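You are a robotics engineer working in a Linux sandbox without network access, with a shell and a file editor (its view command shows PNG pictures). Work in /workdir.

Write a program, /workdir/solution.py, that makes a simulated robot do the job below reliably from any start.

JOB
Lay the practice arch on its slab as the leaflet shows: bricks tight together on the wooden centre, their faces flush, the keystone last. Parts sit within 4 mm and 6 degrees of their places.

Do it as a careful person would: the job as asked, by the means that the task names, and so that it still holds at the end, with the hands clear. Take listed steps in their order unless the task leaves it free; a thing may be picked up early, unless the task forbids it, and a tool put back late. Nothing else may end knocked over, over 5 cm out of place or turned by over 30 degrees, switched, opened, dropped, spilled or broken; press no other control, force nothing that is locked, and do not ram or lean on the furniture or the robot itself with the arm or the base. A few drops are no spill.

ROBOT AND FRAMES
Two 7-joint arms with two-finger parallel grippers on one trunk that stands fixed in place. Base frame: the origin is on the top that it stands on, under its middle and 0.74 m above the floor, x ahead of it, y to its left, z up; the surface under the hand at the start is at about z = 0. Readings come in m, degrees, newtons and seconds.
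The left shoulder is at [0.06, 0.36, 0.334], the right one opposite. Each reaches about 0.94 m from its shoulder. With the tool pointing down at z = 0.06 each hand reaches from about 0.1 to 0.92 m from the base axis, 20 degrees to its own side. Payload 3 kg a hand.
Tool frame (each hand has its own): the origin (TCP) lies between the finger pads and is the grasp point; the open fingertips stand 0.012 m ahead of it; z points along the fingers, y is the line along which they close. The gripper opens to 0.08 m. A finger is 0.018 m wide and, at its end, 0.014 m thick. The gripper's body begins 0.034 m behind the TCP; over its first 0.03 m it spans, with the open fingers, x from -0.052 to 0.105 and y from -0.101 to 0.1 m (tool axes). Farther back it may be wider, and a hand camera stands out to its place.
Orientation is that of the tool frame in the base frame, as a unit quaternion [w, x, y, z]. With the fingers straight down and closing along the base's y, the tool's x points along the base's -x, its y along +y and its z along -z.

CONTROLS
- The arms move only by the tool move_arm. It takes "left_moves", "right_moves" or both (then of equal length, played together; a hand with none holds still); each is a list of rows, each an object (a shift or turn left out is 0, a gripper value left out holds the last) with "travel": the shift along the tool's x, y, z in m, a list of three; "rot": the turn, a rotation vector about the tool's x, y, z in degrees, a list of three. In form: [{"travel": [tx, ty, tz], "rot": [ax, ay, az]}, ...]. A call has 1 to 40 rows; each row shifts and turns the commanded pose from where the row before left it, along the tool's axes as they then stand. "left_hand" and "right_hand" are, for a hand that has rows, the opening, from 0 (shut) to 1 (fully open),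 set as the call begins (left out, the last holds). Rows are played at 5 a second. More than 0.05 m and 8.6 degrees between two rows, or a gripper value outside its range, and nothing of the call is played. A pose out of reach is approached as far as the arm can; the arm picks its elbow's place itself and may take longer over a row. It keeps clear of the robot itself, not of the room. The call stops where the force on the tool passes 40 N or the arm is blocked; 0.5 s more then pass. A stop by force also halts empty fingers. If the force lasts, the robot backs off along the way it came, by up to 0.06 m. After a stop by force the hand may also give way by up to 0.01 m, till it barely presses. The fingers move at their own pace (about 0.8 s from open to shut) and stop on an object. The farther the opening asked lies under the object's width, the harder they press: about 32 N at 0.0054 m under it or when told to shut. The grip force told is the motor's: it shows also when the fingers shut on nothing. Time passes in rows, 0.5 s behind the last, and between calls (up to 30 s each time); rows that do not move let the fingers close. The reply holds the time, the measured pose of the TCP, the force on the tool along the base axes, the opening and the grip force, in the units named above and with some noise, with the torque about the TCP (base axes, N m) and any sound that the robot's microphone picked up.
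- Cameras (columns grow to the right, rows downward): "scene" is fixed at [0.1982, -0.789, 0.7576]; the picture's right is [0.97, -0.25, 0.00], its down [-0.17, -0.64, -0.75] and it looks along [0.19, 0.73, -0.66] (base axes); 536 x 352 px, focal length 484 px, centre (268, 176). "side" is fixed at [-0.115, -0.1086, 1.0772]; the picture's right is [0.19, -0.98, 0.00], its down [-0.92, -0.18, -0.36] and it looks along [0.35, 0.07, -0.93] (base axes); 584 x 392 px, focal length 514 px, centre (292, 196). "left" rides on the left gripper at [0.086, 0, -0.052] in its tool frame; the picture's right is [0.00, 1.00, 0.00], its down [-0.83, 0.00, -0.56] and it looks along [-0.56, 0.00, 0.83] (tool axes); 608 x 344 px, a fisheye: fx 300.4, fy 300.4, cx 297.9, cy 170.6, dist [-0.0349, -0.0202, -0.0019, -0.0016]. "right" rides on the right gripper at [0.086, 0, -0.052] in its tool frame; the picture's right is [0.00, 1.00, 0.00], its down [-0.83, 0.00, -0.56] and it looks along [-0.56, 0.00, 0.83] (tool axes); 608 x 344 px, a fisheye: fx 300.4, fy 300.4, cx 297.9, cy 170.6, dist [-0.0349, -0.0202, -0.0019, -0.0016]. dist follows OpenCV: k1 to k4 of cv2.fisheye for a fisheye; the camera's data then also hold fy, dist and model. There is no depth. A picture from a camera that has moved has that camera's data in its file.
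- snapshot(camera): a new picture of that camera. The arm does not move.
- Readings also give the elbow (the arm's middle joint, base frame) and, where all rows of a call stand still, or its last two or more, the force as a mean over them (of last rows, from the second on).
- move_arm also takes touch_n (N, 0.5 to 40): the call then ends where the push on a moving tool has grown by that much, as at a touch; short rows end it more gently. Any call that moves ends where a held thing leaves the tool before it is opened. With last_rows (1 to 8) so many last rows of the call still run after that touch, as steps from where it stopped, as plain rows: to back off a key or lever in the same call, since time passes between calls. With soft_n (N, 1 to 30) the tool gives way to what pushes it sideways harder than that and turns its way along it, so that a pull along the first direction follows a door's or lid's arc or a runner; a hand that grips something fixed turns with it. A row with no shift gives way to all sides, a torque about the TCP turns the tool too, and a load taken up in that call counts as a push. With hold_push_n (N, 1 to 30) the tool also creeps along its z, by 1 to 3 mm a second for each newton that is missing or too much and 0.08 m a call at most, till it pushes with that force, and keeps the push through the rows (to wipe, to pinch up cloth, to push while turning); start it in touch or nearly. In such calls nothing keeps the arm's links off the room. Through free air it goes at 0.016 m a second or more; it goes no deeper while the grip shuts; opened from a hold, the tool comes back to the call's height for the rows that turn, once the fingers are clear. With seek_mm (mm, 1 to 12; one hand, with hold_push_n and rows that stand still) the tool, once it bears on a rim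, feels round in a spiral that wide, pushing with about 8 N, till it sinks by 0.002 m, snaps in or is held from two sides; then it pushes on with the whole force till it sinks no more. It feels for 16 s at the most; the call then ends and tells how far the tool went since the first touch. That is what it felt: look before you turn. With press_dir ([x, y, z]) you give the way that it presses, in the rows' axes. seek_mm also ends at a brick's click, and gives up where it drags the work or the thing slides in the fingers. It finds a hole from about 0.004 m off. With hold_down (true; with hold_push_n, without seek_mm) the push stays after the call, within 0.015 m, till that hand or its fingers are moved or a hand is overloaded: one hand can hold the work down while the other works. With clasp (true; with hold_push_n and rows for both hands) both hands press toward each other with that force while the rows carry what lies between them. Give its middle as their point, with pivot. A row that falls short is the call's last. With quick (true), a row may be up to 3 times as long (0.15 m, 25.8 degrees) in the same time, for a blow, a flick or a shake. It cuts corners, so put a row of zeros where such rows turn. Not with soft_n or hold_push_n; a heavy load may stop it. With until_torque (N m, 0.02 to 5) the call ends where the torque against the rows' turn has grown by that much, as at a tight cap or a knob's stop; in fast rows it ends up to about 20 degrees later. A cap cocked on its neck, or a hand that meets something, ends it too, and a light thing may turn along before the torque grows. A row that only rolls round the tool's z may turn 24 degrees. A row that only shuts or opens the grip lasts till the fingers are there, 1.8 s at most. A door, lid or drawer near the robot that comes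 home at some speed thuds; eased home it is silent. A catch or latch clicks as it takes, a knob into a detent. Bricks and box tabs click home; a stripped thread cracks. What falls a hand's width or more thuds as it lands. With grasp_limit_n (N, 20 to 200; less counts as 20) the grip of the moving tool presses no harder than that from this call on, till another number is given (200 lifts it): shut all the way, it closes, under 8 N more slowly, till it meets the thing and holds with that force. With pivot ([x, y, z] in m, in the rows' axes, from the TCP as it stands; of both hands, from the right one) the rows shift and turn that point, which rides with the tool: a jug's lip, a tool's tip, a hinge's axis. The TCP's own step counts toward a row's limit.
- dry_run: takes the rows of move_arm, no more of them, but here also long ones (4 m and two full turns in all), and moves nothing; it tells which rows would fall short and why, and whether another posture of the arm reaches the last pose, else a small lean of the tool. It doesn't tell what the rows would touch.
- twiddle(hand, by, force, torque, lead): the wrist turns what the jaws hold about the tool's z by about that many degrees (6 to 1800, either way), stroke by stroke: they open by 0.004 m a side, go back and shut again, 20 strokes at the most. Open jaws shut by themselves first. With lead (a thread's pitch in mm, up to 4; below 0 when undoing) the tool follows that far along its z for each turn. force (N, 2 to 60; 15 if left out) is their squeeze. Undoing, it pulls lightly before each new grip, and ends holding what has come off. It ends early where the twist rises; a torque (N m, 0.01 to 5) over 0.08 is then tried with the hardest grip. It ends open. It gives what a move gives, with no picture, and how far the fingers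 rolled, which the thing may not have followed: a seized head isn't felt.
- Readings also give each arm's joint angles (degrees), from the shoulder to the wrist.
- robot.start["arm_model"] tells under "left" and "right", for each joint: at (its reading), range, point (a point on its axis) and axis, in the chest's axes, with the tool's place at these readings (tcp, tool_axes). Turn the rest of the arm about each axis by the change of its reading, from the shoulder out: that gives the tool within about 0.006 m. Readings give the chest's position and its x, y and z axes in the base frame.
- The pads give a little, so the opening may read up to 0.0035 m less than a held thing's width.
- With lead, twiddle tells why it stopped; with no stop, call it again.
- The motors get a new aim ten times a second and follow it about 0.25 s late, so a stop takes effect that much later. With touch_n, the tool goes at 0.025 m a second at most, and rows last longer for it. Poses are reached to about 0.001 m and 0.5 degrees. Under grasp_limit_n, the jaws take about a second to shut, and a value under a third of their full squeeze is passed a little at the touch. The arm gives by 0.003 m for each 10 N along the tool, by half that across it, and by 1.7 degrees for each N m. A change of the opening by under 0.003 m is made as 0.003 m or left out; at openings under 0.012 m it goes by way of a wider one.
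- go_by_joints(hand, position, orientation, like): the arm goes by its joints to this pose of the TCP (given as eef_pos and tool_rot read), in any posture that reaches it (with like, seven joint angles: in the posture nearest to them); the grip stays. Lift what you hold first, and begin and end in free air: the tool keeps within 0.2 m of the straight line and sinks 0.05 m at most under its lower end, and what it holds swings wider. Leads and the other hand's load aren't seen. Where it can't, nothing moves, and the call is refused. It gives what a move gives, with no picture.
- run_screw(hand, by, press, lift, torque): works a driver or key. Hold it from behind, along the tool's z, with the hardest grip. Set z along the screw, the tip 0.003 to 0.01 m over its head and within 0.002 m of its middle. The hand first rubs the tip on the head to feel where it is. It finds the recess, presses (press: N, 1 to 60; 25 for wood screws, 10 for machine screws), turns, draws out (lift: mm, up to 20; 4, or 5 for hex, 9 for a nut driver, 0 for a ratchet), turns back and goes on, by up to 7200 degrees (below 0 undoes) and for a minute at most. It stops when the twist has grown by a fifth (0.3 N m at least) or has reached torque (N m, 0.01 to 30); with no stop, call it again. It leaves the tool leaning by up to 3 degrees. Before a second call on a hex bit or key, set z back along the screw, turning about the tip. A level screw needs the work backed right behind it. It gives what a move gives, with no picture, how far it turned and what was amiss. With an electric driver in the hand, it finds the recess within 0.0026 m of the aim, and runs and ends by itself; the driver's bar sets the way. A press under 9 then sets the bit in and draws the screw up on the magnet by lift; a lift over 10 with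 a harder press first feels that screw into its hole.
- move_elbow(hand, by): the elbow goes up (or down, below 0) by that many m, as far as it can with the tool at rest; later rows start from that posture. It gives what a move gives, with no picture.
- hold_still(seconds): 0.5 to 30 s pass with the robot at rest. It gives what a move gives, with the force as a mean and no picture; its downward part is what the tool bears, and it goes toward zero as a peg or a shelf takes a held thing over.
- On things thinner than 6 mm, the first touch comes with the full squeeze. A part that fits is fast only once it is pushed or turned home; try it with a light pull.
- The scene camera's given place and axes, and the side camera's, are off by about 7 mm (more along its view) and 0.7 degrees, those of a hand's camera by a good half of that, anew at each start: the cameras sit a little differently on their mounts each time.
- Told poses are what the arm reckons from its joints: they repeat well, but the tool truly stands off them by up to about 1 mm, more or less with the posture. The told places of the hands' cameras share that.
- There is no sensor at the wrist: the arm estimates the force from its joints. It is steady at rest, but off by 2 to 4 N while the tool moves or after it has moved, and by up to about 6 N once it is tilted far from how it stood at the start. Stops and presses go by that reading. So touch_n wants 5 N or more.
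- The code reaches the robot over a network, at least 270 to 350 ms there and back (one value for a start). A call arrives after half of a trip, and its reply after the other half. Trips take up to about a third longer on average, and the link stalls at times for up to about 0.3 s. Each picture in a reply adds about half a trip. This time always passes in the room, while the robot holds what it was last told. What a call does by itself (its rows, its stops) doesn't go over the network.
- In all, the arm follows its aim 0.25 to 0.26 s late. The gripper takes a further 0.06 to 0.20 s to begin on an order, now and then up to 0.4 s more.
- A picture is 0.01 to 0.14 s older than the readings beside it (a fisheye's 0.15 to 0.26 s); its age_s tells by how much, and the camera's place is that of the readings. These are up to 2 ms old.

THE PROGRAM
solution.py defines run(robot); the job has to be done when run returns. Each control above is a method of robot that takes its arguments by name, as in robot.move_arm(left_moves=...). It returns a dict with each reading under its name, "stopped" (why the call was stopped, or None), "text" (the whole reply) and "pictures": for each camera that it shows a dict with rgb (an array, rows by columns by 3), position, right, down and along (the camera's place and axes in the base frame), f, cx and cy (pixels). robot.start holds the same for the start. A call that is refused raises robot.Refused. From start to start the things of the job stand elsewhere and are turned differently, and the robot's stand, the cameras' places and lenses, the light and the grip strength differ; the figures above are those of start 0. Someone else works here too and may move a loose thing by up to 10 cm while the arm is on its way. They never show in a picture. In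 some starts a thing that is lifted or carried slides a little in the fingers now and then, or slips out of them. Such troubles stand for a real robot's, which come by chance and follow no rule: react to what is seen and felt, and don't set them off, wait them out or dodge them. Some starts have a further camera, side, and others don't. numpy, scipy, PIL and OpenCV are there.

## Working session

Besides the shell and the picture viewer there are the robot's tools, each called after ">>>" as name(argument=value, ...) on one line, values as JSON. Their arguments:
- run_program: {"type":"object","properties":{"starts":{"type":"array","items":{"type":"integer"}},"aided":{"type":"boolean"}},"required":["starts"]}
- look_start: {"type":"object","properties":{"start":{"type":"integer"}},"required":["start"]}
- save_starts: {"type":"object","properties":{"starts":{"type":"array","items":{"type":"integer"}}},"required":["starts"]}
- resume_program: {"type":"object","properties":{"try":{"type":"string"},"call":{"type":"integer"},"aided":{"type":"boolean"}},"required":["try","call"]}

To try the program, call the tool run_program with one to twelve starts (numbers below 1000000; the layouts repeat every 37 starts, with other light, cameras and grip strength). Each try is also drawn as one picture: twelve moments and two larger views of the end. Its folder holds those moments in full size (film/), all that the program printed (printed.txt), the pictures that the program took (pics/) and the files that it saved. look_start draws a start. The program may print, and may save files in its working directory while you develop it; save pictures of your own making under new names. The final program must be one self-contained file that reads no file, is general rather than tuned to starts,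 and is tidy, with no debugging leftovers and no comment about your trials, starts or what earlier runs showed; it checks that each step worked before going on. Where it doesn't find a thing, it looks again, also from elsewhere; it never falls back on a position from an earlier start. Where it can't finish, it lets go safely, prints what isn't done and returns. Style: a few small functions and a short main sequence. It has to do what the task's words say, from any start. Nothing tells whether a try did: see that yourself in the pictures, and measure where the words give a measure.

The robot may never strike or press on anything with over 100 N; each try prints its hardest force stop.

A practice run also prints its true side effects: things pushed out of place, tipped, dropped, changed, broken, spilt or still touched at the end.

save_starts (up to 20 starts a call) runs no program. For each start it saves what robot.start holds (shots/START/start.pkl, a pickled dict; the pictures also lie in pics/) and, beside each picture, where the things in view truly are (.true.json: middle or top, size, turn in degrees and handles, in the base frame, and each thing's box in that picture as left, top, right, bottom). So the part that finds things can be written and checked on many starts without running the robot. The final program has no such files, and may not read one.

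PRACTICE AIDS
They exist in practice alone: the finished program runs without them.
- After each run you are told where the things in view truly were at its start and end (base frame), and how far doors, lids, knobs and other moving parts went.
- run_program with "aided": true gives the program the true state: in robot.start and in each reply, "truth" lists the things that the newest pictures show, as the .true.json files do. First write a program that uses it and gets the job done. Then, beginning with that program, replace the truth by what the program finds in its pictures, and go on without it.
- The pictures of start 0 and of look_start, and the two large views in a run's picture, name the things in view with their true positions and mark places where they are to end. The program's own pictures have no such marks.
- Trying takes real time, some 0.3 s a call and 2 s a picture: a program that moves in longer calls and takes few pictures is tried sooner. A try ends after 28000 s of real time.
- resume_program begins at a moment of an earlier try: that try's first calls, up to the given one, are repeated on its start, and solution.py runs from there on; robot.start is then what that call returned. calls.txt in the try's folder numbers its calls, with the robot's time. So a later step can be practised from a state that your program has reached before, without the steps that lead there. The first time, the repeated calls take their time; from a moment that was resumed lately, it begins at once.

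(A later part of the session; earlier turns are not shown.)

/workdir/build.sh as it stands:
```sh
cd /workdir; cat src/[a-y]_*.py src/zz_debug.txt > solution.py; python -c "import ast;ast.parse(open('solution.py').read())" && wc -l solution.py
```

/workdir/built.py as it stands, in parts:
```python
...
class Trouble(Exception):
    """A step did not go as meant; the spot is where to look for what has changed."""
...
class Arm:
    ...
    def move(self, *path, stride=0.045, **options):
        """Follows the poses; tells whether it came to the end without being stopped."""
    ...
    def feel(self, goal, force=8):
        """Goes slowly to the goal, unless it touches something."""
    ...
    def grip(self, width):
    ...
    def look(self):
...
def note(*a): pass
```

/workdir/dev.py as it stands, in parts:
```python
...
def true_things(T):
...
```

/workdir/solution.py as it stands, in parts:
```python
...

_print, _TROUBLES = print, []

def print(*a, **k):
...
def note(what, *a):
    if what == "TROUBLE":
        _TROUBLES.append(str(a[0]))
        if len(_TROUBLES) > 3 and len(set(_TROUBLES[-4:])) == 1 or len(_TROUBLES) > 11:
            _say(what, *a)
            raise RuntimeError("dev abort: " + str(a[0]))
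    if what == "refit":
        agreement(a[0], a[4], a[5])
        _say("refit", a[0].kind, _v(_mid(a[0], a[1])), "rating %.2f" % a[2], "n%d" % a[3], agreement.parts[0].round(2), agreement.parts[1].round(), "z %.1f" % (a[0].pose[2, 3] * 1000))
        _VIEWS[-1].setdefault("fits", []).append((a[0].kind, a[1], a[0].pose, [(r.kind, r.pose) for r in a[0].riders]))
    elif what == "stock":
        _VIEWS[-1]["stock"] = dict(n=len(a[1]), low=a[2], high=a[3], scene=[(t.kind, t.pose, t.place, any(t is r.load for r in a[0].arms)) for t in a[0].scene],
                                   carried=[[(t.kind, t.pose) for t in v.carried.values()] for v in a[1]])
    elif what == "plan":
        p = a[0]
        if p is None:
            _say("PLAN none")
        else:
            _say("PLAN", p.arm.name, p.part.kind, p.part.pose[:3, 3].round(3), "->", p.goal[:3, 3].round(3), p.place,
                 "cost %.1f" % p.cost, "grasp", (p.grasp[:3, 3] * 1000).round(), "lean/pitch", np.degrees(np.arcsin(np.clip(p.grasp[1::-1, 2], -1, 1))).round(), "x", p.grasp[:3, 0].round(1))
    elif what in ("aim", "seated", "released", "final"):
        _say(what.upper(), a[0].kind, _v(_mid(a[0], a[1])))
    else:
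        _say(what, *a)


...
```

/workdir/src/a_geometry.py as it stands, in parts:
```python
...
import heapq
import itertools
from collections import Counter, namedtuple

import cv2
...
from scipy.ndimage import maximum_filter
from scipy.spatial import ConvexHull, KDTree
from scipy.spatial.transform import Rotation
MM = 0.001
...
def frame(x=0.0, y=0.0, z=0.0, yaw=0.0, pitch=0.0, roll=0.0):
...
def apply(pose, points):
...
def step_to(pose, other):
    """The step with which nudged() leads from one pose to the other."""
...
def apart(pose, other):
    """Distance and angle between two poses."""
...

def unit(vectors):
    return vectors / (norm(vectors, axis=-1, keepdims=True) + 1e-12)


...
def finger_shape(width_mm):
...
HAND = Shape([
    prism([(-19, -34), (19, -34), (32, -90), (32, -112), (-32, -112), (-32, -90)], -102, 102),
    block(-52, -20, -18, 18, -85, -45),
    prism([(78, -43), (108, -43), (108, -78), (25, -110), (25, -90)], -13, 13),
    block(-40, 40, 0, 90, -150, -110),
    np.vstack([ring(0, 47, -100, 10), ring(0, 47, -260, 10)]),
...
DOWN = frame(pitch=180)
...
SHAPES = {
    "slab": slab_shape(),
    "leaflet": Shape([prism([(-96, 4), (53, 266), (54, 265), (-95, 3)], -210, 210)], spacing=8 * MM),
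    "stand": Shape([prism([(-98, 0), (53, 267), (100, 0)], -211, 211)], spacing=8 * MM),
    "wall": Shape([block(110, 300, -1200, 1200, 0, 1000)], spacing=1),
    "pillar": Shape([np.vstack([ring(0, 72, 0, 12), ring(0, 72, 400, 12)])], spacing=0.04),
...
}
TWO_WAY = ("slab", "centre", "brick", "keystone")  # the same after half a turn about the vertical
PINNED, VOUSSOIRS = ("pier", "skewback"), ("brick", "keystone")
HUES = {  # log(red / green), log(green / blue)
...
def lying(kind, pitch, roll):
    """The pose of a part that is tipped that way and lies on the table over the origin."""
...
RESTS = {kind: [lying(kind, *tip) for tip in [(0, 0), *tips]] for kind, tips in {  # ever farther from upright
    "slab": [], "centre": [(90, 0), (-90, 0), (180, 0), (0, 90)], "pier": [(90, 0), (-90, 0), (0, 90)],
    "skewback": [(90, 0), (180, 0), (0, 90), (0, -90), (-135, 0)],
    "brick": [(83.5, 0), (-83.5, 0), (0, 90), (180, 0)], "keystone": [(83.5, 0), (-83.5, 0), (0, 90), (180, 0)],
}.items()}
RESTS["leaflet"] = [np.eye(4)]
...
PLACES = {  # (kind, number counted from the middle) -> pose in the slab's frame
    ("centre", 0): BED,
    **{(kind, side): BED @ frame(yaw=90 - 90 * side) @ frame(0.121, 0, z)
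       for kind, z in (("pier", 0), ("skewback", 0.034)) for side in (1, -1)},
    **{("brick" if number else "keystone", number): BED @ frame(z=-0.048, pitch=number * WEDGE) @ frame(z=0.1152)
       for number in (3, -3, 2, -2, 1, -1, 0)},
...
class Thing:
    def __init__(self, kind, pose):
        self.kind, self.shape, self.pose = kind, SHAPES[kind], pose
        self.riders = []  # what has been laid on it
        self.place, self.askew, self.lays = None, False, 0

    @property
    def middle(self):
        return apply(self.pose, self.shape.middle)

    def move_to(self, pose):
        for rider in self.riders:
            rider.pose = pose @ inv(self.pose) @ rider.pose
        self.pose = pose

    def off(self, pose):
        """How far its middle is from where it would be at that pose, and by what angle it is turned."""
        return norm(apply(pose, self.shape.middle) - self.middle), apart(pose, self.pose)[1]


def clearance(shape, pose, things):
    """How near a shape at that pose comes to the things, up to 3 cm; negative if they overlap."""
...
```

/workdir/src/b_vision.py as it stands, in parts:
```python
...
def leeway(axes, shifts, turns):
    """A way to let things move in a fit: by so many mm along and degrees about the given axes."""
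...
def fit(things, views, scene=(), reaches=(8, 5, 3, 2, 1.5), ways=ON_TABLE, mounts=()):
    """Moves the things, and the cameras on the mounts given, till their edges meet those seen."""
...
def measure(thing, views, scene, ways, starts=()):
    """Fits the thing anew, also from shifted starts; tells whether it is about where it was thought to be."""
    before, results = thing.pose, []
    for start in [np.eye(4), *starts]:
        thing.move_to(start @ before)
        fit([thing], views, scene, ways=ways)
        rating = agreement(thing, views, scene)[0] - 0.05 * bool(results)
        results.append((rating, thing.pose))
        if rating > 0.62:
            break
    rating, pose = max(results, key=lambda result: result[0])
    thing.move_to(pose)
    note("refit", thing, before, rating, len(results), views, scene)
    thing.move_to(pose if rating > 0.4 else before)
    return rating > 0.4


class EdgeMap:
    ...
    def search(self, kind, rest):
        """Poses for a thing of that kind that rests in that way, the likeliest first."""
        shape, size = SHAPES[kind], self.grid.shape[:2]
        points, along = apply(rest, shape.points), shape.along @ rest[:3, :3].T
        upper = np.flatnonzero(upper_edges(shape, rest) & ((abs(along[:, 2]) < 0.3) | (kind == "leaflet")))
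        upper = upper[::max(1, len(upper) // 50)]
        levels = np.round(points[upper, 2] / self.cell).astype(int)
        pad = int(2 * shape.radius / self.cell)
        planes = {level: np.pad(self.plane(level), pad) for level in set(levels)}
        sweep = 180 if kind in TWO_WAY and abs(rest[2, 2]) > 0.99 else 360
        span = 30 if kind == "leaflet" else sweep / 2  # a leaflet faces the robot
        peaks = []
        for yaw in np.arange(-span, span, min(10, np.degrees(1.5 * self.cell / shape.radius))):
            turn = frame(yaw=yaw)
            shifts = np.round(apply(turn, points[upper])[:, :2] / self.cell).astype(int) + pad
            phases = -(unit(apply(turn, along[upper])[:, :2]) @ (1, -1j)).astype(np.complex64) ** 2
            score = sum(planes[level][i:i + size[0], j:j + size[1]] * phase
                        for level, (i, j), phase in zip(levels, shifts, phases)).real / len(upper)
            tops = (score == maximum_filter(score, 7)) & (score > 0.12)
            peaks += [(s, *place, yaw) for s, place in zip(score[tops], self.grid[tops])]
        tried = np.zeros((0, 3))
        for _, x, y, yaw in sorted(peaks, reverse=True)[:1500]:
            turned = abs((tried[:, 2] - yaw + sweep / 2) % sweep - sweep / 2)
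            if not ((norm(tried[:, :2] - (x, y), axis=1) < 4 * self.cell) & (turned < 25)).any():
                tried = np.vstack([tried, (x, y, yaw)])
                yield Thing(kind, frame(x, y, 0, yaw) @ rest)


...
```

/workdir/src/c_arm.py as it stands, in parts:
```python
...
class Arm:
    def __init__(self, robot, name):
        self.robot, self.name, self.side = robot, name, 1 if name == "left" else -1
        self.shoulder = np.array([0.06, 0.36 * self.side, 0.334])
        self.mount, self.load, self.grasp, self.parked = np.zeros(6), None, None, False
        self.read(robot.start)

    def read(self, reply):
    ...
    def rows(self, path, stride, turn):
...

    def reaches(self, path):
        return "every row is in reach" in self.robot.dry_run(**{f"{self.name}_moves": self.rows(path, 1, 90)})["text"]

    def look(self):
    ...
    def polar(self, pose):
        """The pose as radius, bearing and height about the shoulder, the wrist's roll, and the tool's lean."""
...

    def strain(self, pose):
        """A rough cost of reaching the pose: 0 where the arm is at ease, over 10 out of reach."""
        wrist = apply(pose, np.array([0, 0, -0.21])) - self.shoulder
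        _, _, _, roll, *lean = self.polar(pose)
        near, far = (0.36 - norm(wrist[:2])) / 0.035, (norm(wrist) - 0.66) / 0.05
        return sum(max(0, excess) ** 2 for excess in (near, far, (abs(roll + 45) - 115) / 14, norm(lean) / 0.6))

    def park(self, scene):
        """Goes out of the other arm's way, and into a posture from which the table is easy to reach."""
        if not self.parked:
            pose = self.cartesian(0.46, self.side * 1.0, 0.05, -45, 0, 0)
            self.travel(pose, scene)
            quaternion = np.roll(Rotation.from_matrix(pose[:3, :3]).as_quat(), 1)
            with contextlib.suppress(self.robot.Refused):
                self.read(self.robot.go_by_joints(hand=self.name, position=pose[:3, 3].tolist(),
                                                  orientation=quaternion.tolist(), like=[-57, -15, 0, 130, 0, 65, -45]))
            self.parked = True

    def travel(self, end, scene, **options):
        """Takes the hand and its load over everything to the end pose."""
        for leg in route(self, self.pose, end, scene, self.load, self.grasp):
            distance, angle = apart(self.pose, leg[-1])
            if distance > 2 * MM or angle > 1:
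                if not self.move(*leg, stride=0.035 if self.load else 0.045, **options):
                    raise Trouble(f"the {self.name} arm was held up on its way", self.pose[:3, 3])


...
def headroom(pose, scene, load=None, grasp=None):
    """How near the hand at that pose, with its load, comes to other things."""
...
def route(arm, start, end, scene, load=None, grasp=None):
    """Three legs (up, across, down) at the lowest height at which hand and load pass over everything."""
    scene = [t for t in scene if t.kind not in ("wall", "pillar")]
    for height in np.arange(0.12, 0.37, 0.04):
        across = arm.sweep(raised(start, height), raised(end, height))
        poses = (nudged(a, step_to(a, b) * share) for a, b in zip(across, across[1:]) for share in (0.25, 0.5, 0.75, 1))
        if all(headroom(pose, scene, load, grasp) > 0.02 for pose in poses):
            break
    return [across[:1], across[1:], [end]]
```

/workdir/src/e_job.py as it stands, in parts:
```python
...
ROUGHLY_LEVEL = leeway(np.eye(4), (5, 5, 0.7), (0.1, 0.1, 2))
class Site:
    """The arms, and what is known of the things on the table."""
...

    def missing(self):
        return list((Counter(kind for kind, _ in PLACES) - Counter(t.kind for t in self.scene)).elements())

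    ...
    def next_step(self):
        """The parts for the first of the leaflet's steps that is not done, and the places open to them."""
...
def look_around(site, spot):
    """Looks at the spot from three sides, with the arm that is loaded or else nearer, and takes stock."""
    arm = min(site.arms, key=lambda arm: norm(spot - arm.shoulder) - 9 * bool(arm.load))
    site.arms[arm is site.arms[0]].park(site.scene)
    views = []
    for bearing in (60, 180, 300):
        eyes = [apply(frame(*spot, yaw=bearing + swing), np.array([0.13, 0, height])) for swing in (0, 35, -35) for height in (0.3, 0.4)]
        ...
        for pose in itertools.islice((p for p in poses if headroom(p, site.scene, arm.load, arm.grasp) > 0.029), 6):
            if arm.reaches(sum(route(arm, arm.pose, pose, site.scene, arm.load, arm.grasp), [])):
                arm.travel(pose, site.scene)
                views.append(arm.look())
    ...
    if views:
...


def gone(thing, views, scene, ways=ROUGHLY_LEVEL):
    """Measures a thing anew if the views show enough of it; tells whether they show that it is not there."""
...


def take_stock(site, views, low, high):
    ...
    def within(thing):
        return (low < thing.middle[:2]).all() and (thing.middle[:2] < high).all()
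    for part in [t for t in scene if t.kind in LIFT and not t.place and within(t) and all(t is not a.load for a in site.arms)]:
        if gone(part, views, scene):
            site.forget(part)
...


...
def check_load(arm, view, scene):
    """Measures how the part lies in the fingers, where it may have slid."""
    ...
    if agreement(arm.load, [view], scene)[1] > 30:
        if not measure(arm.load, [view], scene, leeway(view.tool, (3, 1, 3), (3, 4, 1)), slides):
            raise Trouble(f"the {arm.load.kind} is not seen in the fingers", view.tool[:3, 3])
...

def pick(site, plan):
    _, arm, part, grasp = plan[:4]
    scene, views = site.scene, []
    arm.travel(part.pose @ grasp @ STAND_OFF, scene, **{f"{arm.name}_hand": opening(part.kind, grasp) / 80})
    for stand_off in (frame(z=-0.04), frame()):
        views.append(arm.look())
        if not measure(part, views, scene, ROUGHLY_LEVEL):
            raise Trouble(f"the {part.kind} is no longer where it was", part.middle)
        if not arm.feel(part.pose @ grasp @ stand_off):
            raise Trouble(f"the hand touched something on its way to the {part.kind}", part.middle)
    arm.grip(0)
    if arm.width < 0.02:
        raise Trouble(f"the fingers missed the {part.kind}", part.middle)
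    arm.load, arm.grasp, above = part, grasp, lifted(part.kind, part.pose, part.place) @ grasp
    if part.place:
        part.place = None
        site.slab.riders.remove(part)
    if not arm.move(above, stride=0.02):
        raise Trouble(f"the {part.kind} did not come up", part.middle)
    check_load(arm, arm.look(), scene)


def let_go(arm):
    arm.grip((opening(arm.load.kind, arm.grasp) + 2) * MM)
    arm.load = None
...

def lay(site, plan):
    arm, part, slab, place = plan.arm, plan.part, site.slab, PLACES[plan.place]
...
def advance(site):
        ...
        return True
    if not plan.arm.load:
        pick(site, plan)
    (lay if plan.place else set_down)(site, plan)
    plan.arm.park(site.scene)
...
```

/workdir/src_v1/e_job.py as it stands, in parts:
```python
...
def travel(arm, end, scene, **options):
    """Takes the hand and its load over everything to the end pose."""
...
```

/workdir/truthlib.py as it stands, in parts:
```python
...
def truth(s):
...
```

View /workdir/v/a.png

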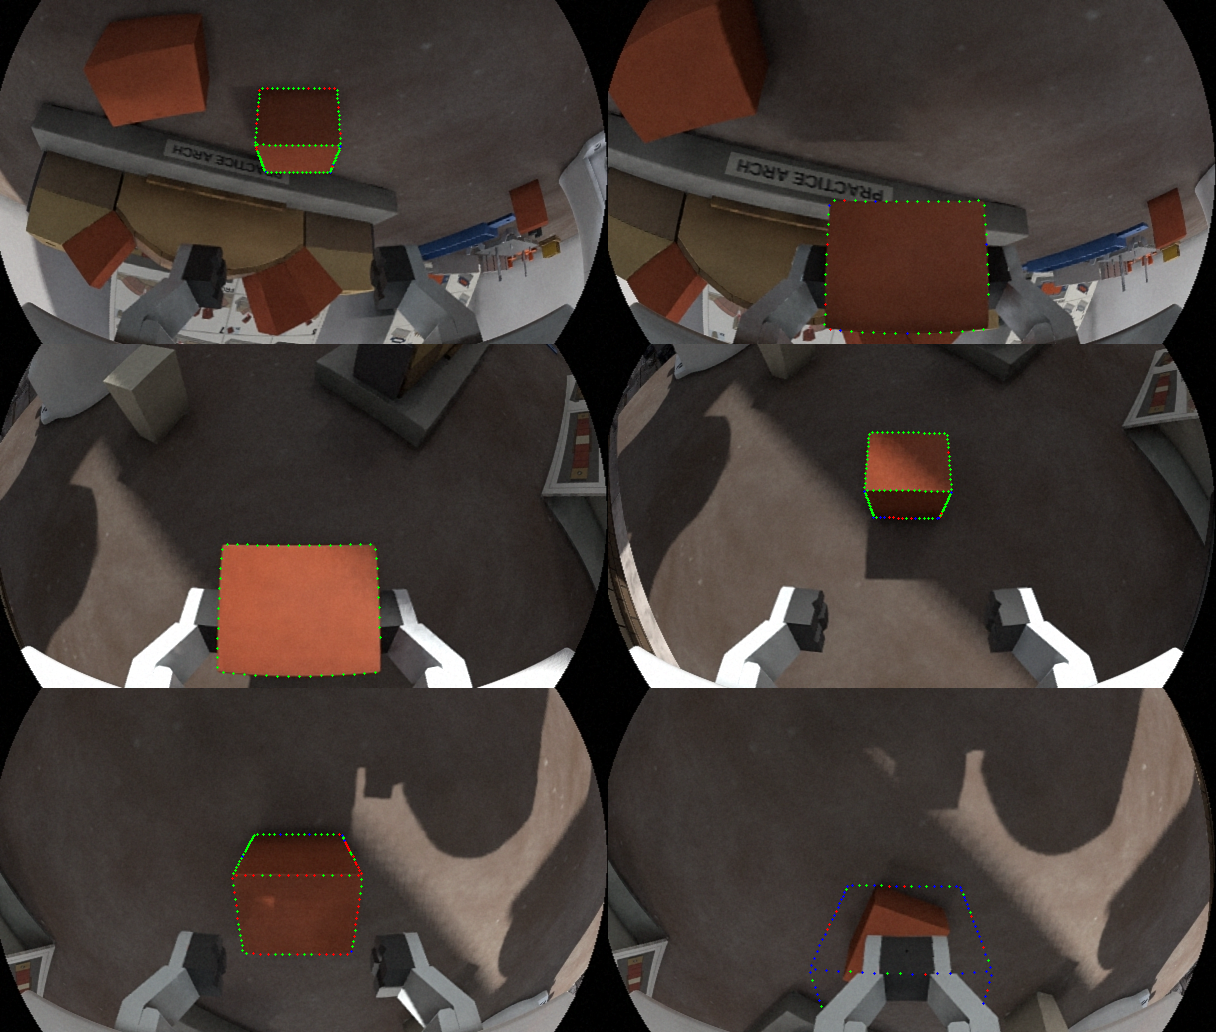

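```bash
cd /workdir && cp -r src src_v2 && cat > src/d_plan.py <<'P'


# ---------------------------------------------------------------- planning

# Approach and grasp are tool poses in the part's frame, before and after the fingers have drawn it straight.
# A plan without a place sets the part down on the table.
Plan = namedtuple("Plan", "cost arm part approach grasp goal place")
GRIP_POINTS = {  # x and z of where the pads go for laying, in mm, the best first
    "centre": [(0, 50), (0, 59)], "pier": [(4, 27), (4, 31)], "skewback": [(10, 26), (10, 33), (22, 33)],
    "brick": [(0, 40), (0, 49)], "keystone": [(0, 54), (0, 64)],
}
SKEWS = [(0, frame())] + [(cost, frame(**{axis: sign * angle})) for cost, axis, angle in
                          [(3, "roll", 8), (5, "yaw", 15), (7, "roll", 15), (14, "roll", 22), (16, "yaw", 28)] for sign in (1, -1)]
LIFT = {"centre": 0.04, "pier": 0.076, "skewback": 0.045, "brick": 0.062, "keystone": 0.062}  # frees it from its place
STAND_OFF = frame(z=-0.10)


@functools.cache
def laying_grasps(kind):
    """Grasps that hold a part by its two flat faces and leave its bed free, each with a cost."""
    return [(2 * min(rank, 1) + (pitch / 30) ** 2, frame(x * MM, 0, z * MM, pitch=pitch) @ frame(yaw=yaw) @ DOWN)
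            for rank, (x, z) in enumerate(GRIP_POINTS[kind]) for pitch in range(-56, 57, 8) for yaw in (0, 180)]


@functools.cache
def all_grasps(kind):
    """Grasps by any two faces that are about parallel, each with a cost."""
    shape, grasps = SHAPES[kind], []
    normals, offsets = shape.planes[0][:, :3], shape.planes[0][:, 3]
    pad = np.array([(0, 0, 0), (5, 0, 0), (-5, 0, 0), (0, 0, 5), (0, 0, -5)]) * MM
    for turn, x, z in itertools.product([frame(), frame(yaw=90), frame(roll=90)], range(-27, 28, 9), range(-27, 28, 9)):
        spot = frame(*shape.points.mean(0)) @ turn @ frame(x * MM, 0, z * MM)
        depths, rates = -(apply(spot, pad) @ normals.T + offsets), normals @ spot[:3, 1]
        ahead, behind = (np.min(depths / np.maximum(sign * rates, 1e-9), axis=1) for sign in (1, -1))
        if depths.min() > 0 and max(np.ptp(ahead), np.ptp(behind)) < 1.3 * MM and ahead[0] + behind[0] < 0.073:
            cost = (x * x + z * z) / 400 + (turn[1, 1] < 0.5)
            grasps += [(cost, spot @ frame(y=(ahead[0] - behind[0]) / 2, pitch=pitch) @ frame(yaw=yaw) @ DOWN)
                       for pitch in range(0, 360, 10) for yaw in (0, 180)]
    return grasps


def opening(kind, approach):
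    """How far the fingers open, in mm, to pass the part."""
    x, y, z = apply(inv(approach), SHAPES[kind].points).T
    return min(80, round(2 * abs(y[(abs(x) < 0.03) & (z < 0.014)]).max(initial=0) / MM + 8))


def lifted(kind, pose, place):
    """The pose of a part that has been drawn out of its place, or lifted off the table."""
    return pose @ frame(z=LIFT[kind]) if place else frame(z=0.05) @ pose


def crowding(part, pose, grasp, place, scene):
    """A cost for how narrowly the hand passes things as it takes or leaves the part at that pose."""
    tool, others, fingers = pose @ grasp, [t for t in scene if t is not part], finger_shape(opening(part.kind, grasp))
    poses = [tool, tool @ frame(z=-0.03), tool @ frame(z=-0.06), tool @ STAND_OFF, lifted(part.kind, pose, place) @ grasp]
    body = min(apply(tool, HAND.corners)[:, 2].min(), clearance(HAND, tool, [Thing(part.kind, pose)]))
    tips = apply(tool, fingers.corners)[:, 2].min()
    for passed in poses:
        if body < 2 * MM or tips < 0:
            break
        body, tips = min(body, clearance(HAND, passed, others)), min(tips, clearance(fingers, passed, others))
    if body < 2 * MM or tips < 0:
        return np.inf
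    return max(0, 3 - body / 0.005) ** 2 + max(0, 2 - tips / 0.002) ** 2


def with_room_to_take(plan, scene, limit):
    """The plan with the room at the part counted in, and the hand skewed if that helps."""
    best = plan._replace(cost=limit)
    for cost, skew in SKEWS[:1] if plan.part.place else SKEWS:
        approach = plan.approach @ skew
        if plan.cost + cost < best.cost and not plan.arm.has_refused(plan.part.pose @ approach):
            cost += plan.cost + crowding(plan.part, plan.part.pose, approach, plan.part.place, scene)
            if cost < best.cost:
                best = plan._replace(cost=cost, approach=approach)
    return best


def with_room_to_leave(plan, scene, limit):
    """The plan with the room at its goal counted in."""
    loose = [t for t in scene if t.loose and t is not plan.part]
    if plan.arm.has_refused(plan.goal @ plan.grasp) or clearance(plan.part.shape, plan.goal, loose) < 0:
        return plan._replace(cost=limit)
    return plan._replace(cost=plan.cost + crowding(plan.part, plan.goal, plan.grasp, plan.place, scene))


def ranked(plans, checks, scene, limit):
    """Those of the plans that stay under the limit through the checks, the cheapest first."""
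    heap = sorted((plan.cost, number, 0, plan) for number, plan in enumerate(plans) if plan.cost < limit)
    while heap:
        _, number, passed, plan = heapq.heappop(heap)
        if passed == len(checks):
            yield plan
        else:
            if not (plan.arm.load and checks[passed] is with_room_to_take):
                plan = checks[passed](plan, scene, limit)
            if plan.cost < limit:
                heapq.heappush(heap, (plan.cost, number, passed + 1, plan))


def holds(site, part, grasps):
    """Plans, still without a goal, to take the part with one of the grasps or to keep hold of it."""
    for twin in TWINS[part.kind]:
        if site.holder:
            yield Plan(0, site.holder, part, site.holder.grasp, twin @ site.holder.grasp, None, None)
            continue
        for (cost, grasp), arm in itertools.product(grasps, site.arms):
            cost += arm.strain(part.pose @ twin @ grasp)
            if cost < np.inf:
                yield Plan(cost, arm, part, twin @ grasp, grasp, None, None)


def heading(plan, goal, place=None, cost=0):
    return plan._replace(cost=plan.cost + cost + plan.arm.strain(goal @ plan.grasp), goal=goal, place=place)


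def layings(site, parts, places, limit):
    """Plans that take one of the parts straight to one of the places."""
    plans = (heading(plan, site.slab.pose @ PLACES[place], place) for part in parts
             for plan in holds(site, part, laying_grasps(part.kind)) if abs(plan.grasp[1, 1]) > 0.9 for place in places)
    return ranked(plans, [with_room_to_leave, with_room_to_take], site.scene, limit)


def free_poses(site, part, rest):
    """Poses in which the part could rest among the things on the table, each with a cost."""
    others = [t for t in site.scene if t is not part]
    for x, y in itertools.product(*(np.arange(a, b, 0.05) for a, b in zip(*site.bounds))):
        if (site.area @ (x, y, 1)).max() < -0.03 and clearance(part.shape, frame(x, y) @ rest, others) > -0.02:
            for yaw in range(0, 360, 40):
                pose = frame(x, y, 0, yaw) @ rest
                room = clearance(part.shape, pose, others)
                if room > 0.01:
                    yield 100 * (0.03 - room) + 2 * norm(pose[:2, 3] - part.middle[:2]), pose


def shiftings(site, part, rest, limit):
    """Plans that set the part down on a free spot in that rest; a few for each of some different grasps."""
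    grasps = [(cost, grasp) for cost, grasp in all_grasps(part.kind)
              if crowding_alone(part.kind, rest, grasp)]
    goals, taken = None, []
    takes = (plan for plan in holds(site, part, grasps))
    for take in ranked(takes, [with_room_to_take], site.scene, limit):
        if len(taken) < 8 and not any(arm is take.arm and alike(grasp, take.approach, 25) for arm, grasp in taken):
            taken.append((take.arm, take.approach))
            goals = goals or list(free_poses(site, part, rest))
            plans = (heading(take, pose, cost=cost) for cost, pose in goals)
            yield from itertools.islice(ranked(plans, [with_room_to_leave], site.scene, limit), 0, 18, 3)


def crowding_alone(kind, rest, grasp):
    tool = rest @ grasp
    return tool[2, 2] < -0.45 and min(apply(tool, shape.corners)[:, 2].min() for shape in (HAND, finger_shape(50))) > 1.5 * MM


def helps(site, shifting, parts, places, limit):
    """Whether one of the parts could be laid after that shifting, or the shifted one be righted further."""
    part, holder = shifting.part, site.holder
    before, part.pose = part.pose, shifting.goal
    if holder:
        holder.load = None
    if part in parts:
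        onward = [layings(site, [part], places, limit), *(shiftings(site, part, rest, limit) for rest in RESTS[part.kind][:part.rest])]
    else:
        onward = [layings(site, near(apply(before, part.shape.middle), parts), places, limit)]
    found = any(itertools.chain(*onward))
    part.pose = before
    if holder:
        holder.load = part
    return found


def near(point, things):
    return [t for t in things if norm(t.middle - point) < 0.2]


def set_asides(site, part, limit):
    """Shiftings of the part that do not take it farther from upright."""
    for rest in RESTS[part.kind][:part.rest + 1]:
        yield from shiftings(site, part, rest, limit)


def plans_for(site, parts, places):
    """Ways to get on, roomy ones first: lay a part, else shift it, else shift what is in its way.

    What is in the hand comes first, then what has fallen on or against the slab.
    """
    loose = [t for t in site.scene if t.loose]
    strays = [t for t in loose if t.rest == len(RESTS[t.kind]) and clearance(t.shape, t.pose, [site.slab, *site.slab.riders]) < 0.01]
    for part in [site.holder.load] if site.holder else strays:
        for limit in (14, 45):
            yield from layings(site, {part} & set(parts), places, limit)
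            yield from set_asides(site, part, limit)
    for limit in () if site.holder else (14, 45):
        yield from layings(site, parts, places, limit)
        for part in dict.fromkeys([*parts, *(t for part in parts for t in near(part.middle, loose))]):
            if part.loose:
                yield from (plan for plan in set_asides(site, part, limit) if helps(site, plan, parts, places, limit))


def lookout(site, plan):
    """A pose beside the slab and across it, from which both its ends show past the load; None if there is none."""
    arm, options = plan.arm, []
    roll = arm.polar(plan.goal @ plan.grasp)[3]
    for yaw, aside, height in itertools.product((90, -90, 60, -60, 120, -120), (0.12, 0.06, 0), (0.17, 0.21, 0.25, 0.29)):
        pose = site.slab.pose @ frame(yaw=yaw) @ frame(-aside, 0, height) @ DOWN
        cost = arm.strain(pose) + abs(abs(yaw) - 90) / 30 + 15 * (height - aside) + abs(arm.polar(pose)[3] - roll) / 100
        options += [(cost, pose)] if cost < np.inf and not arm.has_refused(pose) else []
    options.sort(key=lambda option: option[0])
    return next((pose for _, pose in options if headroom(pose, site.scene, plan.part, plan.grasp) > 0.025), None)


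def obstacle(site, plan):
    """The pose of the plan that its arm can't get to or away from; None if it can follow all of the plan."""
    (_, arm, part, approach, grasp, goal, place), scene = plan, site.scene
    legs, here = [], arm.pose
    if not arm.load:
        take, here = part.pose @ approach, lifted(part.kind, part.pose, part.place) @ approach
        legs.append((take, [*route(arm, arm.pose, take @ STAND_OFF, scene), take, here]))
    if place and (stop := lookout(site, plan)) is not None:
        legs.append((stop, route(arm, here, stop, scene, part, grasp)))
        here = stop
    leave, over = goal @ grasp, lifted(part.kind, goal, place) @ grasp
    legs.append((leave, [*route(arm, here, over, scene, part, grasp), leave, leave @ STAND_OFF]))
    stops = [stop for stop, path in legs for _ in path] + [None]
    return stops[arm.gets_along([pose for _, path in legs for pose in path])]


def choose(site, parts, places):
    """The first plan that its arm can follow, or None."""
    for plan in plans_for(site, parts, places):
        arm, ends = plan.arm, [plan.goal @ plan.grasp] + [plan.part.pose @ plan.approach] * (not site.holder)
        while not any(map(arm.has_refused, ends)):
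            pose = obstacle(site, plan)
            if pose is None:
                return plan
            arm.refused.append(pose)
    return None
P
python - <<'P'
def sub(f,a,b,n=1):
    s=open(f).read(); assert s.count(a)>=1,(f,a); open(f,'w').write(s.replace(a,b) if n==0 else s.replace(a,b,n))
f='src/a_geometry.py'
sub(f,"import itertools\n","import itertools\nimport re\n")
sub(f,"from scipy.spatial import ConvexHull, KDTree","from scipy.spatial import ConvexHull")
sub(f,'''def unit(vectors):''','''def alike(pose, other, angle=14):
    return norm(pose[:3, 3] - other[:3, 3]) < 0.03 and (pose[:3, :3] * other[:3, :3]).sum() > 1 + 2 * np.cos(np.radians(angle))


def unit(vectors):''')
sub(f,'''TWO_WAY = ("slab", "centre", "brick", "keystone")  # the same after half a turn about the vertical
''','''TWINS = {  # the turns after which a thing looks the same
    **dict.fromkeys(("slab", "centre", "brick", "keystone"), [frame(), frame(yaw=180)]),
    "pier": [frame(), frame(z=0.034, roll=180)], "skewback": [frame()], "leaflet": [frame()],
}
''')
sub(f,'''    "slab": [], "centre": [(90, 0), (-90, 0), (180, 0), (0, 90)], "pier": [(90, 0), (-90, 0), (0, 90)],
    "skewback": [(90, 0), (180, 0), (0, 90), (0, -90), (-135, 0)],
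    "brick": [(83.5, 0), (-83.5, 0), (0, 90), (180, 0)], "keystone": [(83.5, 0), (-83.5, 0), (0, 90), (180, 0)],
''','''    "slab": [], "centre": [(90, 0), (180, 0), (0, 90)], "pier": [(90, 0), (-90, 0), (0, 90)],
    "skewback": [(90, 0), (180, 0), (0, 90), (0, -90), (-135, 0)],
    "brick": [(96.5, 0), (0, 90), (180, 0)], "keystone": [(96.5, 0), (0, 90), (180, 0)],
''')
sub(f,'''    def move_to(self, pose):''','''    @property
    def loose(self):
        return self.kind in ("centre", *PINNED, *VOUSSOIRS) and not self.place

    @property
    def rest(self):
        """Which of its rests it has; one past the last if it does not lie flat on the table."""
        for number, rest in enumerate(RESTS[self.kind]):
            for pose in self.pose @ TWINS[self.kind]:
                if pose[2, :3] @ rest[2, :3] > 0.997 and abs(apply(pose, self.shape.corners)[:, 2].min()) < 4 * MM:
                    return number
        return len(RESTS[self.kind])

    def move_to(self, pose):''')
sub('src/b_vision.py',"sweep = 180 if kind in TWO_WAY and abs(rest[2, 2]) > 0.99 else 360","sweep = 180 if len(TWINS[kind]) > 1 and (rest @ TWINS[kind][1])[2, :3] @ rest[2, :3] > 0.99 else 360")
f='src/c_arm.py'
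sub(f,"self.mount, self.load, self.grasp, self.parked = np.zeros(6), None, None, False","self.mount, self.load, self.grasp, self.parked, self.refused = np.zeros(6), None, None, False, []")
sub(f,'''    def reaches(self, path):
        return "every row is in reach" in self.robot.dry_run(**{f"{self.name}_moves": self.rows(path, 1, 90)})["text"]
''','''    def gets_along(self, path):
        """How many poses of the path the arm can follow."""
        try:
            text = self.robot.dry_run(**{f"{self.name}_moves": self.rows(path, 2, 181)})["text"]
        except self.robot.Refused:
            return len(path) - 1
        short = re.search(r"fall short: row (\\d+)", text)
        return int(short[1]) - 1 if short else len(path)

    def has_refused(self, pose):
        return any(alike(pose, other) for other in self.refused)
''')
s=open(f).read(); a=s.index("    def strain(self"); b=s.index("    def park(self")
s=s[:a]+'''    def strain(self, pose):
        """A rough cost of reaching the pose: 0 where the arm is at ease, 8 at one of its limits."""
        if pose[2, 2] > -0.42:
            return np.inf
        own, other = complex(*self.shoulder[:2]), complex(*self.shoulder[:2]).conjugate()
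        (*wrist, height), palm = pose[:3, 3] - 0.21 * pose[:3, 2], complex(*pose[:2, 3] - 0.06 * pose[:2, 2])
        wrist = complex(*wrist)
        shares = [max(0, (value - easy) / (limit - easy)) for value, easy, limit in (
            (abs(wrist - own), 0.36, 0.265), (abs(abs(wrist - own) + 1j * (height - self.shoulder[2])), 0.66, 0.78),
            (abs(wrist - other), 0.33, 0.23), (min(abs(wrist), abs(palm)), 0.19, 0.1),
            (min(abs(palm - own), abs(palm - other)), 0.23, 0.18))]
        if max(shares) > 1.25:
            return np.inf
        roll = self.polar(pose)[3]
        return 8 * sum(share ** 2 for share in shares) + (max(0, abs(roll + 45) - 110) / 30) ** 2 + 6 * (1 + pose[2, 2])

'''+s[b:]
s=s.replace('''        for leg in route(self, self.pose, end, scene, self.load, self.grasp):
''','''        up, *across, down = route(self, self.pose, end, scene, self.load, self.grasp)
        for leg in ([up], across, [down]):
''').replace("    return [across[:1], across[1:], [end]]","    return [*across, end]").replace('"""Three legs (up, across, down) at the lowest height','"""Poses that lead up, across and down, at the lowest height')
open(f,'w').write(s)
P
python -c "
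from dev import *
print(RESTS['brick'][1].round(3)); print(np.sort(apply(RESTS['brick'][1],SHAPES['brick'].corners)[:,2]).round(5),np.sort(apply(lying('brick',83.5,0),SHAPES['brick'].corners)[:,2]).round(5))
print(np.sort(apply(RESTS['keystone'][1],SHAPES['keystone'].corners)[:,2]).round(5))
"
```

```text
[[-0.11  0.    0.99 -0.03]
 [ 0.    1.    0.    0.  ]
 [-0.99  0.   -0.11  0.03]
 [ 0.    0.    0.    1.  ]]
[0.   0.   0.01 0.01 0.04 0.04 0.04 0.04] [0.   0.   0.   0.   0.03 0.03 0.04 0.04]
[0.   0.   0.02 0.02 0.04 0.04 0.04 0.04]
```

```bash
cd /workdir && cat > sub.py <<'P'
def sub(f,a,b,n=1):
    f='/workdir/src/'+f; s=open(f).read(); assert s.count(a)>=1,(f,a); open(f,'w').write(s.replace(a,b) if n==0 else s.replace(a,b,n))
def between(f,a,b,new):
    f='/workdir/src/'+f; s=open(f).read(); i=s.index(a); j=s.index(b,i) if b else len(s); open(f,'w').write(s[:i]+new+s[j:])
P
python - <<'P'
from sub import *
sub('a_geometry.py','96.5','83.5',0)
f='e_job.py'
sub(f,'''    def missing(self):''','''    @property
    def holder(self):
        return next((arm for arm in self.arms if arm.load), None)

    def missing(self):''')
sub(f,'''            if arm.reaches(sum(route(arm, arm.pose, pose, site.scene, arm.load, arm.grasp), [])):
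''','''            path = route(arm, arm.pose, pose, site.scene, arm.load, arm.grasp)
            if arm.gets_along(path) == len(path):
''')
sub(f,'''    for part in [t for t in scene if t.kind in LIFT and not t.place and within(t) and all(t is not a.load for a in site.arms)]:
        if gone(part, views, scene):''','''    for part in [t for t in scene if t.loose and within(t) and all(t is not a.load for a in site.arms)]:
        if gone(part, views, scene, play(part)):''')
sub(f,'''def gone(thing, views, scene, ways=ROUGHLY_LEVEL):''','''def play(part):
    """How a loose part may be off from where it is thought to be."""
    return ROUGHLY_LEVEL if part.rest < len(RESTS[part.kind]) else leeway(np.eye(4), (3, 3, 3), (4, 4, 4))


def gone(thing, views, scene, ways=ROUGHLY_LEVEL):''')
between(f,'def pick(site, plan):','def let_go(arm):','''def pick(site, plan):
    _, arm, part, approach, grasp = plan[:5]
    scene, views = site.scene, []
    arm.travel(part.pose @ approach @ STAND_OFF, scene, **{f"{arm.name}_hand": opening(part.kind, approach) / 80})
    for stand_off in (frame(z=-0.04), frame()):
        views.append(arm.look())
        if not measure(part, views, scene, play(part)):
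            raise Trouble(f"the {part.kind} is no longer where it was", part.middle)
        if not arm.feel(part.pose @ approach @ stand_off):
            raise Trouble(f"the hand touched something on its way to the {part.kind}", part.middle)
    arm.grip(0)
    if arm.width < 0.02:
        raise Trouble(f"the fingers missed the {part.kind}", part.middle)
    arm.load, arm.grasp, above = part, grasp, lifted(part.kind, part.pose, part.place) @ approach
    if part.place:
        part.place = None
        site.slab.riders.remove(part)
    if not arm.move(above, stride=0.02):
        raise Trouble(f"the {part.kind} did not come up", part.middle)
    check_load(arm, arm.look(), scene)


''')
between(f,'def lay(site, plan):','    let_go(arm)\n    part.place','''def take_aim(site, arm, views, ways):
    """Adds a view, and measures the load and the slab in the same pictures."""
    views.append(arm.look())
    check_load(arm, views[-1], site.scene)
    if not measure(site.slab, views, site.scene, ways):
        raise Trouble("the slab is no longer where it was", site.slab.middle)


def lay(site, plan):
    arm, part, slab, place = plan.arm, plan.part, site.slab, PLACES[plan.place]
    lift, views = LIFT[part.kind], []
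    if (pose := lookout(site, plan)) is not None:
        arm.travel(pose, site.scene)
        take_aim(site, arm, [], ROUGHLY_LEVEL)
    arm.travel(slab.pose @ place @ frame(z=lift) @ arm.grasp, site.scene)
    for height in (lift - 0.008 if part.kind in PINNED else 0.012, -0.5 * MM):
        take_aim(site, arm, views, leeway(np.eye(4), (2, 2, 0.7), (0.1, 0.1, 0.3)))
        note("aim", part, slab.pose @ place)
        arm.feel(slab.pose @ place @ frame(z=height) @ arm.grasp, 10)
    for force in (12, 15, 20):
        x, y, height = step_to(slab.pose @ place, part.pose)[:3]
        if height > 1.5 * MM:
            note("NOTE", "short", part.kind, (np.array([x, y, height]) * 1000).round(1))
            arm.feel(slab.pose @ place @ frame(x, y, -0.5 * MM) @ arm.grasp, force)
    note("seated", part, slab.pose @ place)
    if step_to(slab.pose @ place, part.pose)[2] > 3 * MM:
        arm.move(lifted(part.kind, part.pose, plan.place) @ arm.grasp, stride=0.02)
        raise Trouble(f"the {part.kind} did not go home", slab.middle)
''')
sub(f,'''    if not plan.arm.load:
        pick(site, plan)
''','''    if site.holder:
        plan.arm.grasp = plan.grasp
    else:
        pick(site, plan)
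''')
sub(f,"leeway(view.tool, (3, 1, 3), (3, 4, 1))","leeway(view.tool, (3, 1, 3), (3, 4, 2))")
sub('b_vision.py',"        fit([thing], views, scene, ways=ways)","        fit([thing], views, scene, (12, 8, 5, 3, 2, 1.5), ways)")
f='zz_debug.txt'
sub(f,'''"x", p.grasp[:3, 0].round(1))''','''"x", "AXIS" + "xyz"[abs(p.grasp[:3, 1]).argmax()], "rest", p.part.rest, "skew", round(min(apart(t @ p.grasp, p.approach)[1] for t in TWINS[p.part.kind])))
            _PLANS.append((p.part.kind, p.place, *p.goal[:2, 3].round(2)))
            if _PLANS.count(_PLANS[-1]) > 5 or _time.time() - _T0 > 3000:
                raise RuntimeError("dev abort: loop or time")''')
sub(f,"_print, _TROUBLES = print, []","_print, _TROUBLES, _PLANS, _T0 = print, [], [], _time.time()")
sub(f,"len(_TROUBLES) > 11","len(_TROUBLES) > 24")
P
cat > t9.py <<'P'
from dev import *
import sys
class FakeRobot:
    def __init__(s,n): s.start=pickle.load(open(f'shots/{n}/start.pkl','rb'))
def make_site(s):
    T=true_things(truth(s)); site=Site(FakeRobot(s)); mov=[t for t in T if t.kind!='leaflet']; L=[t for t in T if t.kind=='leaflet']
    site.slab=mov[0]; h=ConvexHull(np.vstack([apply(t.pose,t.shape.corners)[:,:2] for t in mov])); site.area=h.equations; site.bounds=h.min_bound,h.max_bound
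    site.scene=mov+[Thing('stand',t.pose) for t in L]+[Thing('wall',frame(L[0].pose[0,3]))]+[Thing('pillar',frame(*a.shoulder[:2])) for a in site.arms]
    return site
def describe(p):
    skew=round(min(apart(t @ p.grasp, p.approach)[1] for t in TWINS[p.part.kind]))
    tilt=np.degrees(np.arccos(-(p.part.pose@p.approach)[2,2]))
    d=f'{p.part.kind[0]}{p.arm.name[0].upper()}{p.cost:.0f}'+(f's{skew}' if skew else '')+(f't{tilt:.0f}' if tilt>35 else '')
    return d if p.place else f'[{d} {"xyz"[abs(p.grasp[:3,1]).argmax()]} r{p.part.rest}>{Thing(p.part.kind,p.goal).rest}]'
def step(site):
    parts,places=site.next_step()
    if not places: return None
    kind=places[0][0]
    if not parts:
        t=Thing(kind,site.slab.pose@PLACES[places[0]]); t.place=places[0]; site.scene.append(t); site.slab.riders.append(t); return '(unseen)'
    p=next(plans_for(site,parts,places),None)
    if p is None:
        out=f'**{kind}{parts[0].pose[:2,3]}r{parts[0].rest}>{places}**'; p=Plan(0,None,parts[0],None,None,site.slab.pose@PLACES[places[0]],places[0])
    else: out=describe(p)
    p.part.pose,p.part.place=p.goal,p.place
    if p.place: site.slab.riders.append(p.part)
    return out
def play(site):
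    out=[]
    while len(out)<25 and (o:=step(site)): out.append(o)
    return out
if __name__=='__main__':
  for s in (map(int,sys.argv[1:]) if len(sys.argv)>1 else range(37)):
    t0=time.time(); out=play(make_site(s)); print(s,round(time.time()-t0),' '.join(o for o in out if len(o)>4 or int(o[2:])>7),flush=True)
P
export OMP_NUM_THREADS=1; python -c "from dev import *; print({k:len(all_grasps(k)) for k in LIFT})"; (timeout 500 python t9.py $(seq 0 2 36) > v/o1.txt 2>&1 &) ; timeout 500 python t9.py $(seq 1 2 36) > v/o2.txt 2>&1; sleep 20; sort -n v/o1.txt v/o2.txt
```

```text
{'centre': 4032, 'pier': 3024, 'skewback': 1728, 'brick': 2376, 'keystone': 3096}
  tilt=np.degrees(np.arccos(-(p.part.pose@p.approach)[2,2]))
/workdir/t9.py:12: RuntimeWarning: invalid value encountered in arccos
0 67 cL4s8 pL8 sR22s8 bR13t48 [bR13t60 x r0>0]
1 6 pR8 bL9
2 96 pL9 [pL22t40 y r0>0] [pL10t40 y r0>0] pL12 sL40s8t49 bR6s15 [kR11s8t41 x r0>0] kR11s8t41
3 13 cR6s8 pR12 bR8 [bR9t60 y r0>0] bR12t48 [bR10t60 x r0>0] bR31s15t35
4 11 cR10 [pR4 y r0>0] pR11 sR12 [sR11t50 y r0>0] sR8 [bR10t60 x r0>0] bR12
5 67 cL3s8 [pR4 y r0>0] pL12s15 sR12 sL39 bL13
6 33 cL4s8 [pR8s15 y r0>0] pL13s8 bR11 bR13s15 [bL12t50 x r0>0]
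7 5 pL8 sR9 sL9 bL9 bL21
8 8 [pR10 y r0>0] pR9s8 sR28t56 bL8 [bL7t50 x r0>0] bR8
9 13 pL11 [kL2 y r0>0] bL12
10 7 [pL10 y r0>0] sR9s15 bR9t48 [bL8t60 x r0>0]
11 13 cL4s8 pL9 pL37
12 20 [pL5 y r0>0] pR10 [sL13s15 y r0>0] sR9s15 bR10
13 12 [pL1 y r0>0] pR11 sR8 bR10 bR12t56 [bL6t50 x r0>0] [bL6 x r0>0] bL10
14 9 sR8s15 bL12s15 [bR13t60 x r0>0]
15 7 pL8 bL8 [bL12t60 y r0>0]
16 67 [pL10t50 y r0>0] [pL21s8t50 y r0>0] pL11 sR10s15 bR6s8 bL12s15 kR6s8
17 55 cL4s8 pL8 pL11 sR8 [bL10t50 x r0>0] sL41s15t48 bR9 bL13
18 17 cL7s8 pL11 [pR5 y r0>0] sR7s8 sR8 kL8s15
19 12 [pR6t40 y r0>0] pL8 sR12 bL5s8 bL8 bL10 [bL7t50 x r0>0]
20 33 cL4s8 pR11 [pR4s8 y r0>0] pR13s8 sR27t40 bL10 bR32s15 kL12
21 64 pL10 [pR16t40 y r0>0] sL10 [bL14t60 y r0>0]
22 67 cR8s15 [pL11 y r0>0] pR9 [pR8 y r0>0] pR11 sL41s15t40 bR9t40 bR11 [bR5 x r0>0] bR9 bR26s15
23 47 [cR12t50 y r0>0] cR9 pR10 [bR3 x r0>0] bR30s15t35
24 6 [sL12s8 y r0>0] bL8
25 12 cR11s8 pL9s8 pR14s8 bR9t40 [bR7t50 x r0>0] bL11 [kL7 x r0>0]
26 12 sR11 bR7s8 [bL12t50 y r0>0] [bR7t50 x r0>0]
27 55 cR9s8 pR8 pR13 sR10t48 [bR4 x r0>0] bR14 bL27s15 kR8t40
28 4 pL9 sR9 kR10t40
29 57 [pL3 y r0>0] pL8 pR22s8 [bL8t60 x r0>0] bR13
30 7 cL3s8 pL10 [bR4 x r0>0]
31 59 pR14 bL8 bR8 bL10s15 [bL2 x r0>0] bL5s8
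32 10 cR5s8 pL10 sR6s8 bL8 bR11 kR8s15
34 12 cL7s8 [pL4 y r0>0] sR9 bR8 bR10t48 bR12 kL18
```

```bash
cd /workdir && export OMP_NUM_THREADS=1; sed -i 's/(14, 45)/(20, 45)/' src/d_plan.py; sed -i 's/np.arccos(-(p.part.pose@p.approach)\[2,2\])/np.arccos(min(1,-(p.part.pose@p.approach)[2,2]))/' t9.py; python -m cProfile -s tottime t9.py 17 33 2>&1 | head -28 | cut -c1-150
```

```text
17 85 cL4s8 pL8 pL11 sR8 [bL10t50 x r0>0] sL41s15t48 bR9 bL13
33 159 cL6s8 pR8 sR26s8 bR9 bL19
         129461681 function calls (129428586 primitive calls) in 245.262 seconds

   Ordered by: internal time

   ncalls  tottime  percall  cumtime  percall filename:lineno(function)
 12310489   68.410    0.000   68.410    0.000 {method 'reduce' of 'numpy.ufunc' objects}
  6879408   33.467    0.000   89.376    0.000 built.py:108(<genexpr>)
  6549017   31.279    0.000   31.279    0.000 built.py:33(apply)
  1635950   22.805    0.000  146.762    0.000 built.py:105(distance)
  4031817   16.098    0.000   43.552    0.000 _linalg.py:2623(norm)
  1686802   11.379    0.000   25.420    0.000 _linalg.py:557(inv)
   200447   10.478    0.000  225.882    0.001 built.py:233(clearance)
   168027    4.672    0.000    6.552    0.000 built.py:26(frame)
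  2346498    2.678    0.000   92.149    0.000 {built-in method builtins.min}
  5295621    2.629    0.000   45.100    0.000 {method 'max' of 'numpy.ndarray' objects}
  5358111    2.456    0.000   11.343    0.000 {method 'min' of 'numpy.ndarray' objects}
  2378919    2.414    0.000    2.414    0.000 {method 'dot' of 'numpy.ndarray' objects}
  1686848    2.083    0.000    4.204    0.000 _linalg.py:207(_commonType)
  5295780    1.758    0.000   42.472    0.000 _methods.py:41(_amax)
 11472819    1.740    0.000    1.740    0.000 {built-in method builtins.issubclass}
  5752614    1.643    0.000    2.420    0.000 _linalg.py:187(isComplexType)
  5358270    1.636    0.000    8.889    0.000 _methods.py:45(_amin)
    50806    1.494    0.000  232.846    0.005 built.py:695(crowding)
  1686851    1.474    0.000    3.208    0.000 _ufunc_config.py:448(__enter__)
   104150    1.468    0.000    3.190    0.000 built.py:587(strain)
    50806    1.199    0.000    3.342    0.000 built.py:684(opening)
```

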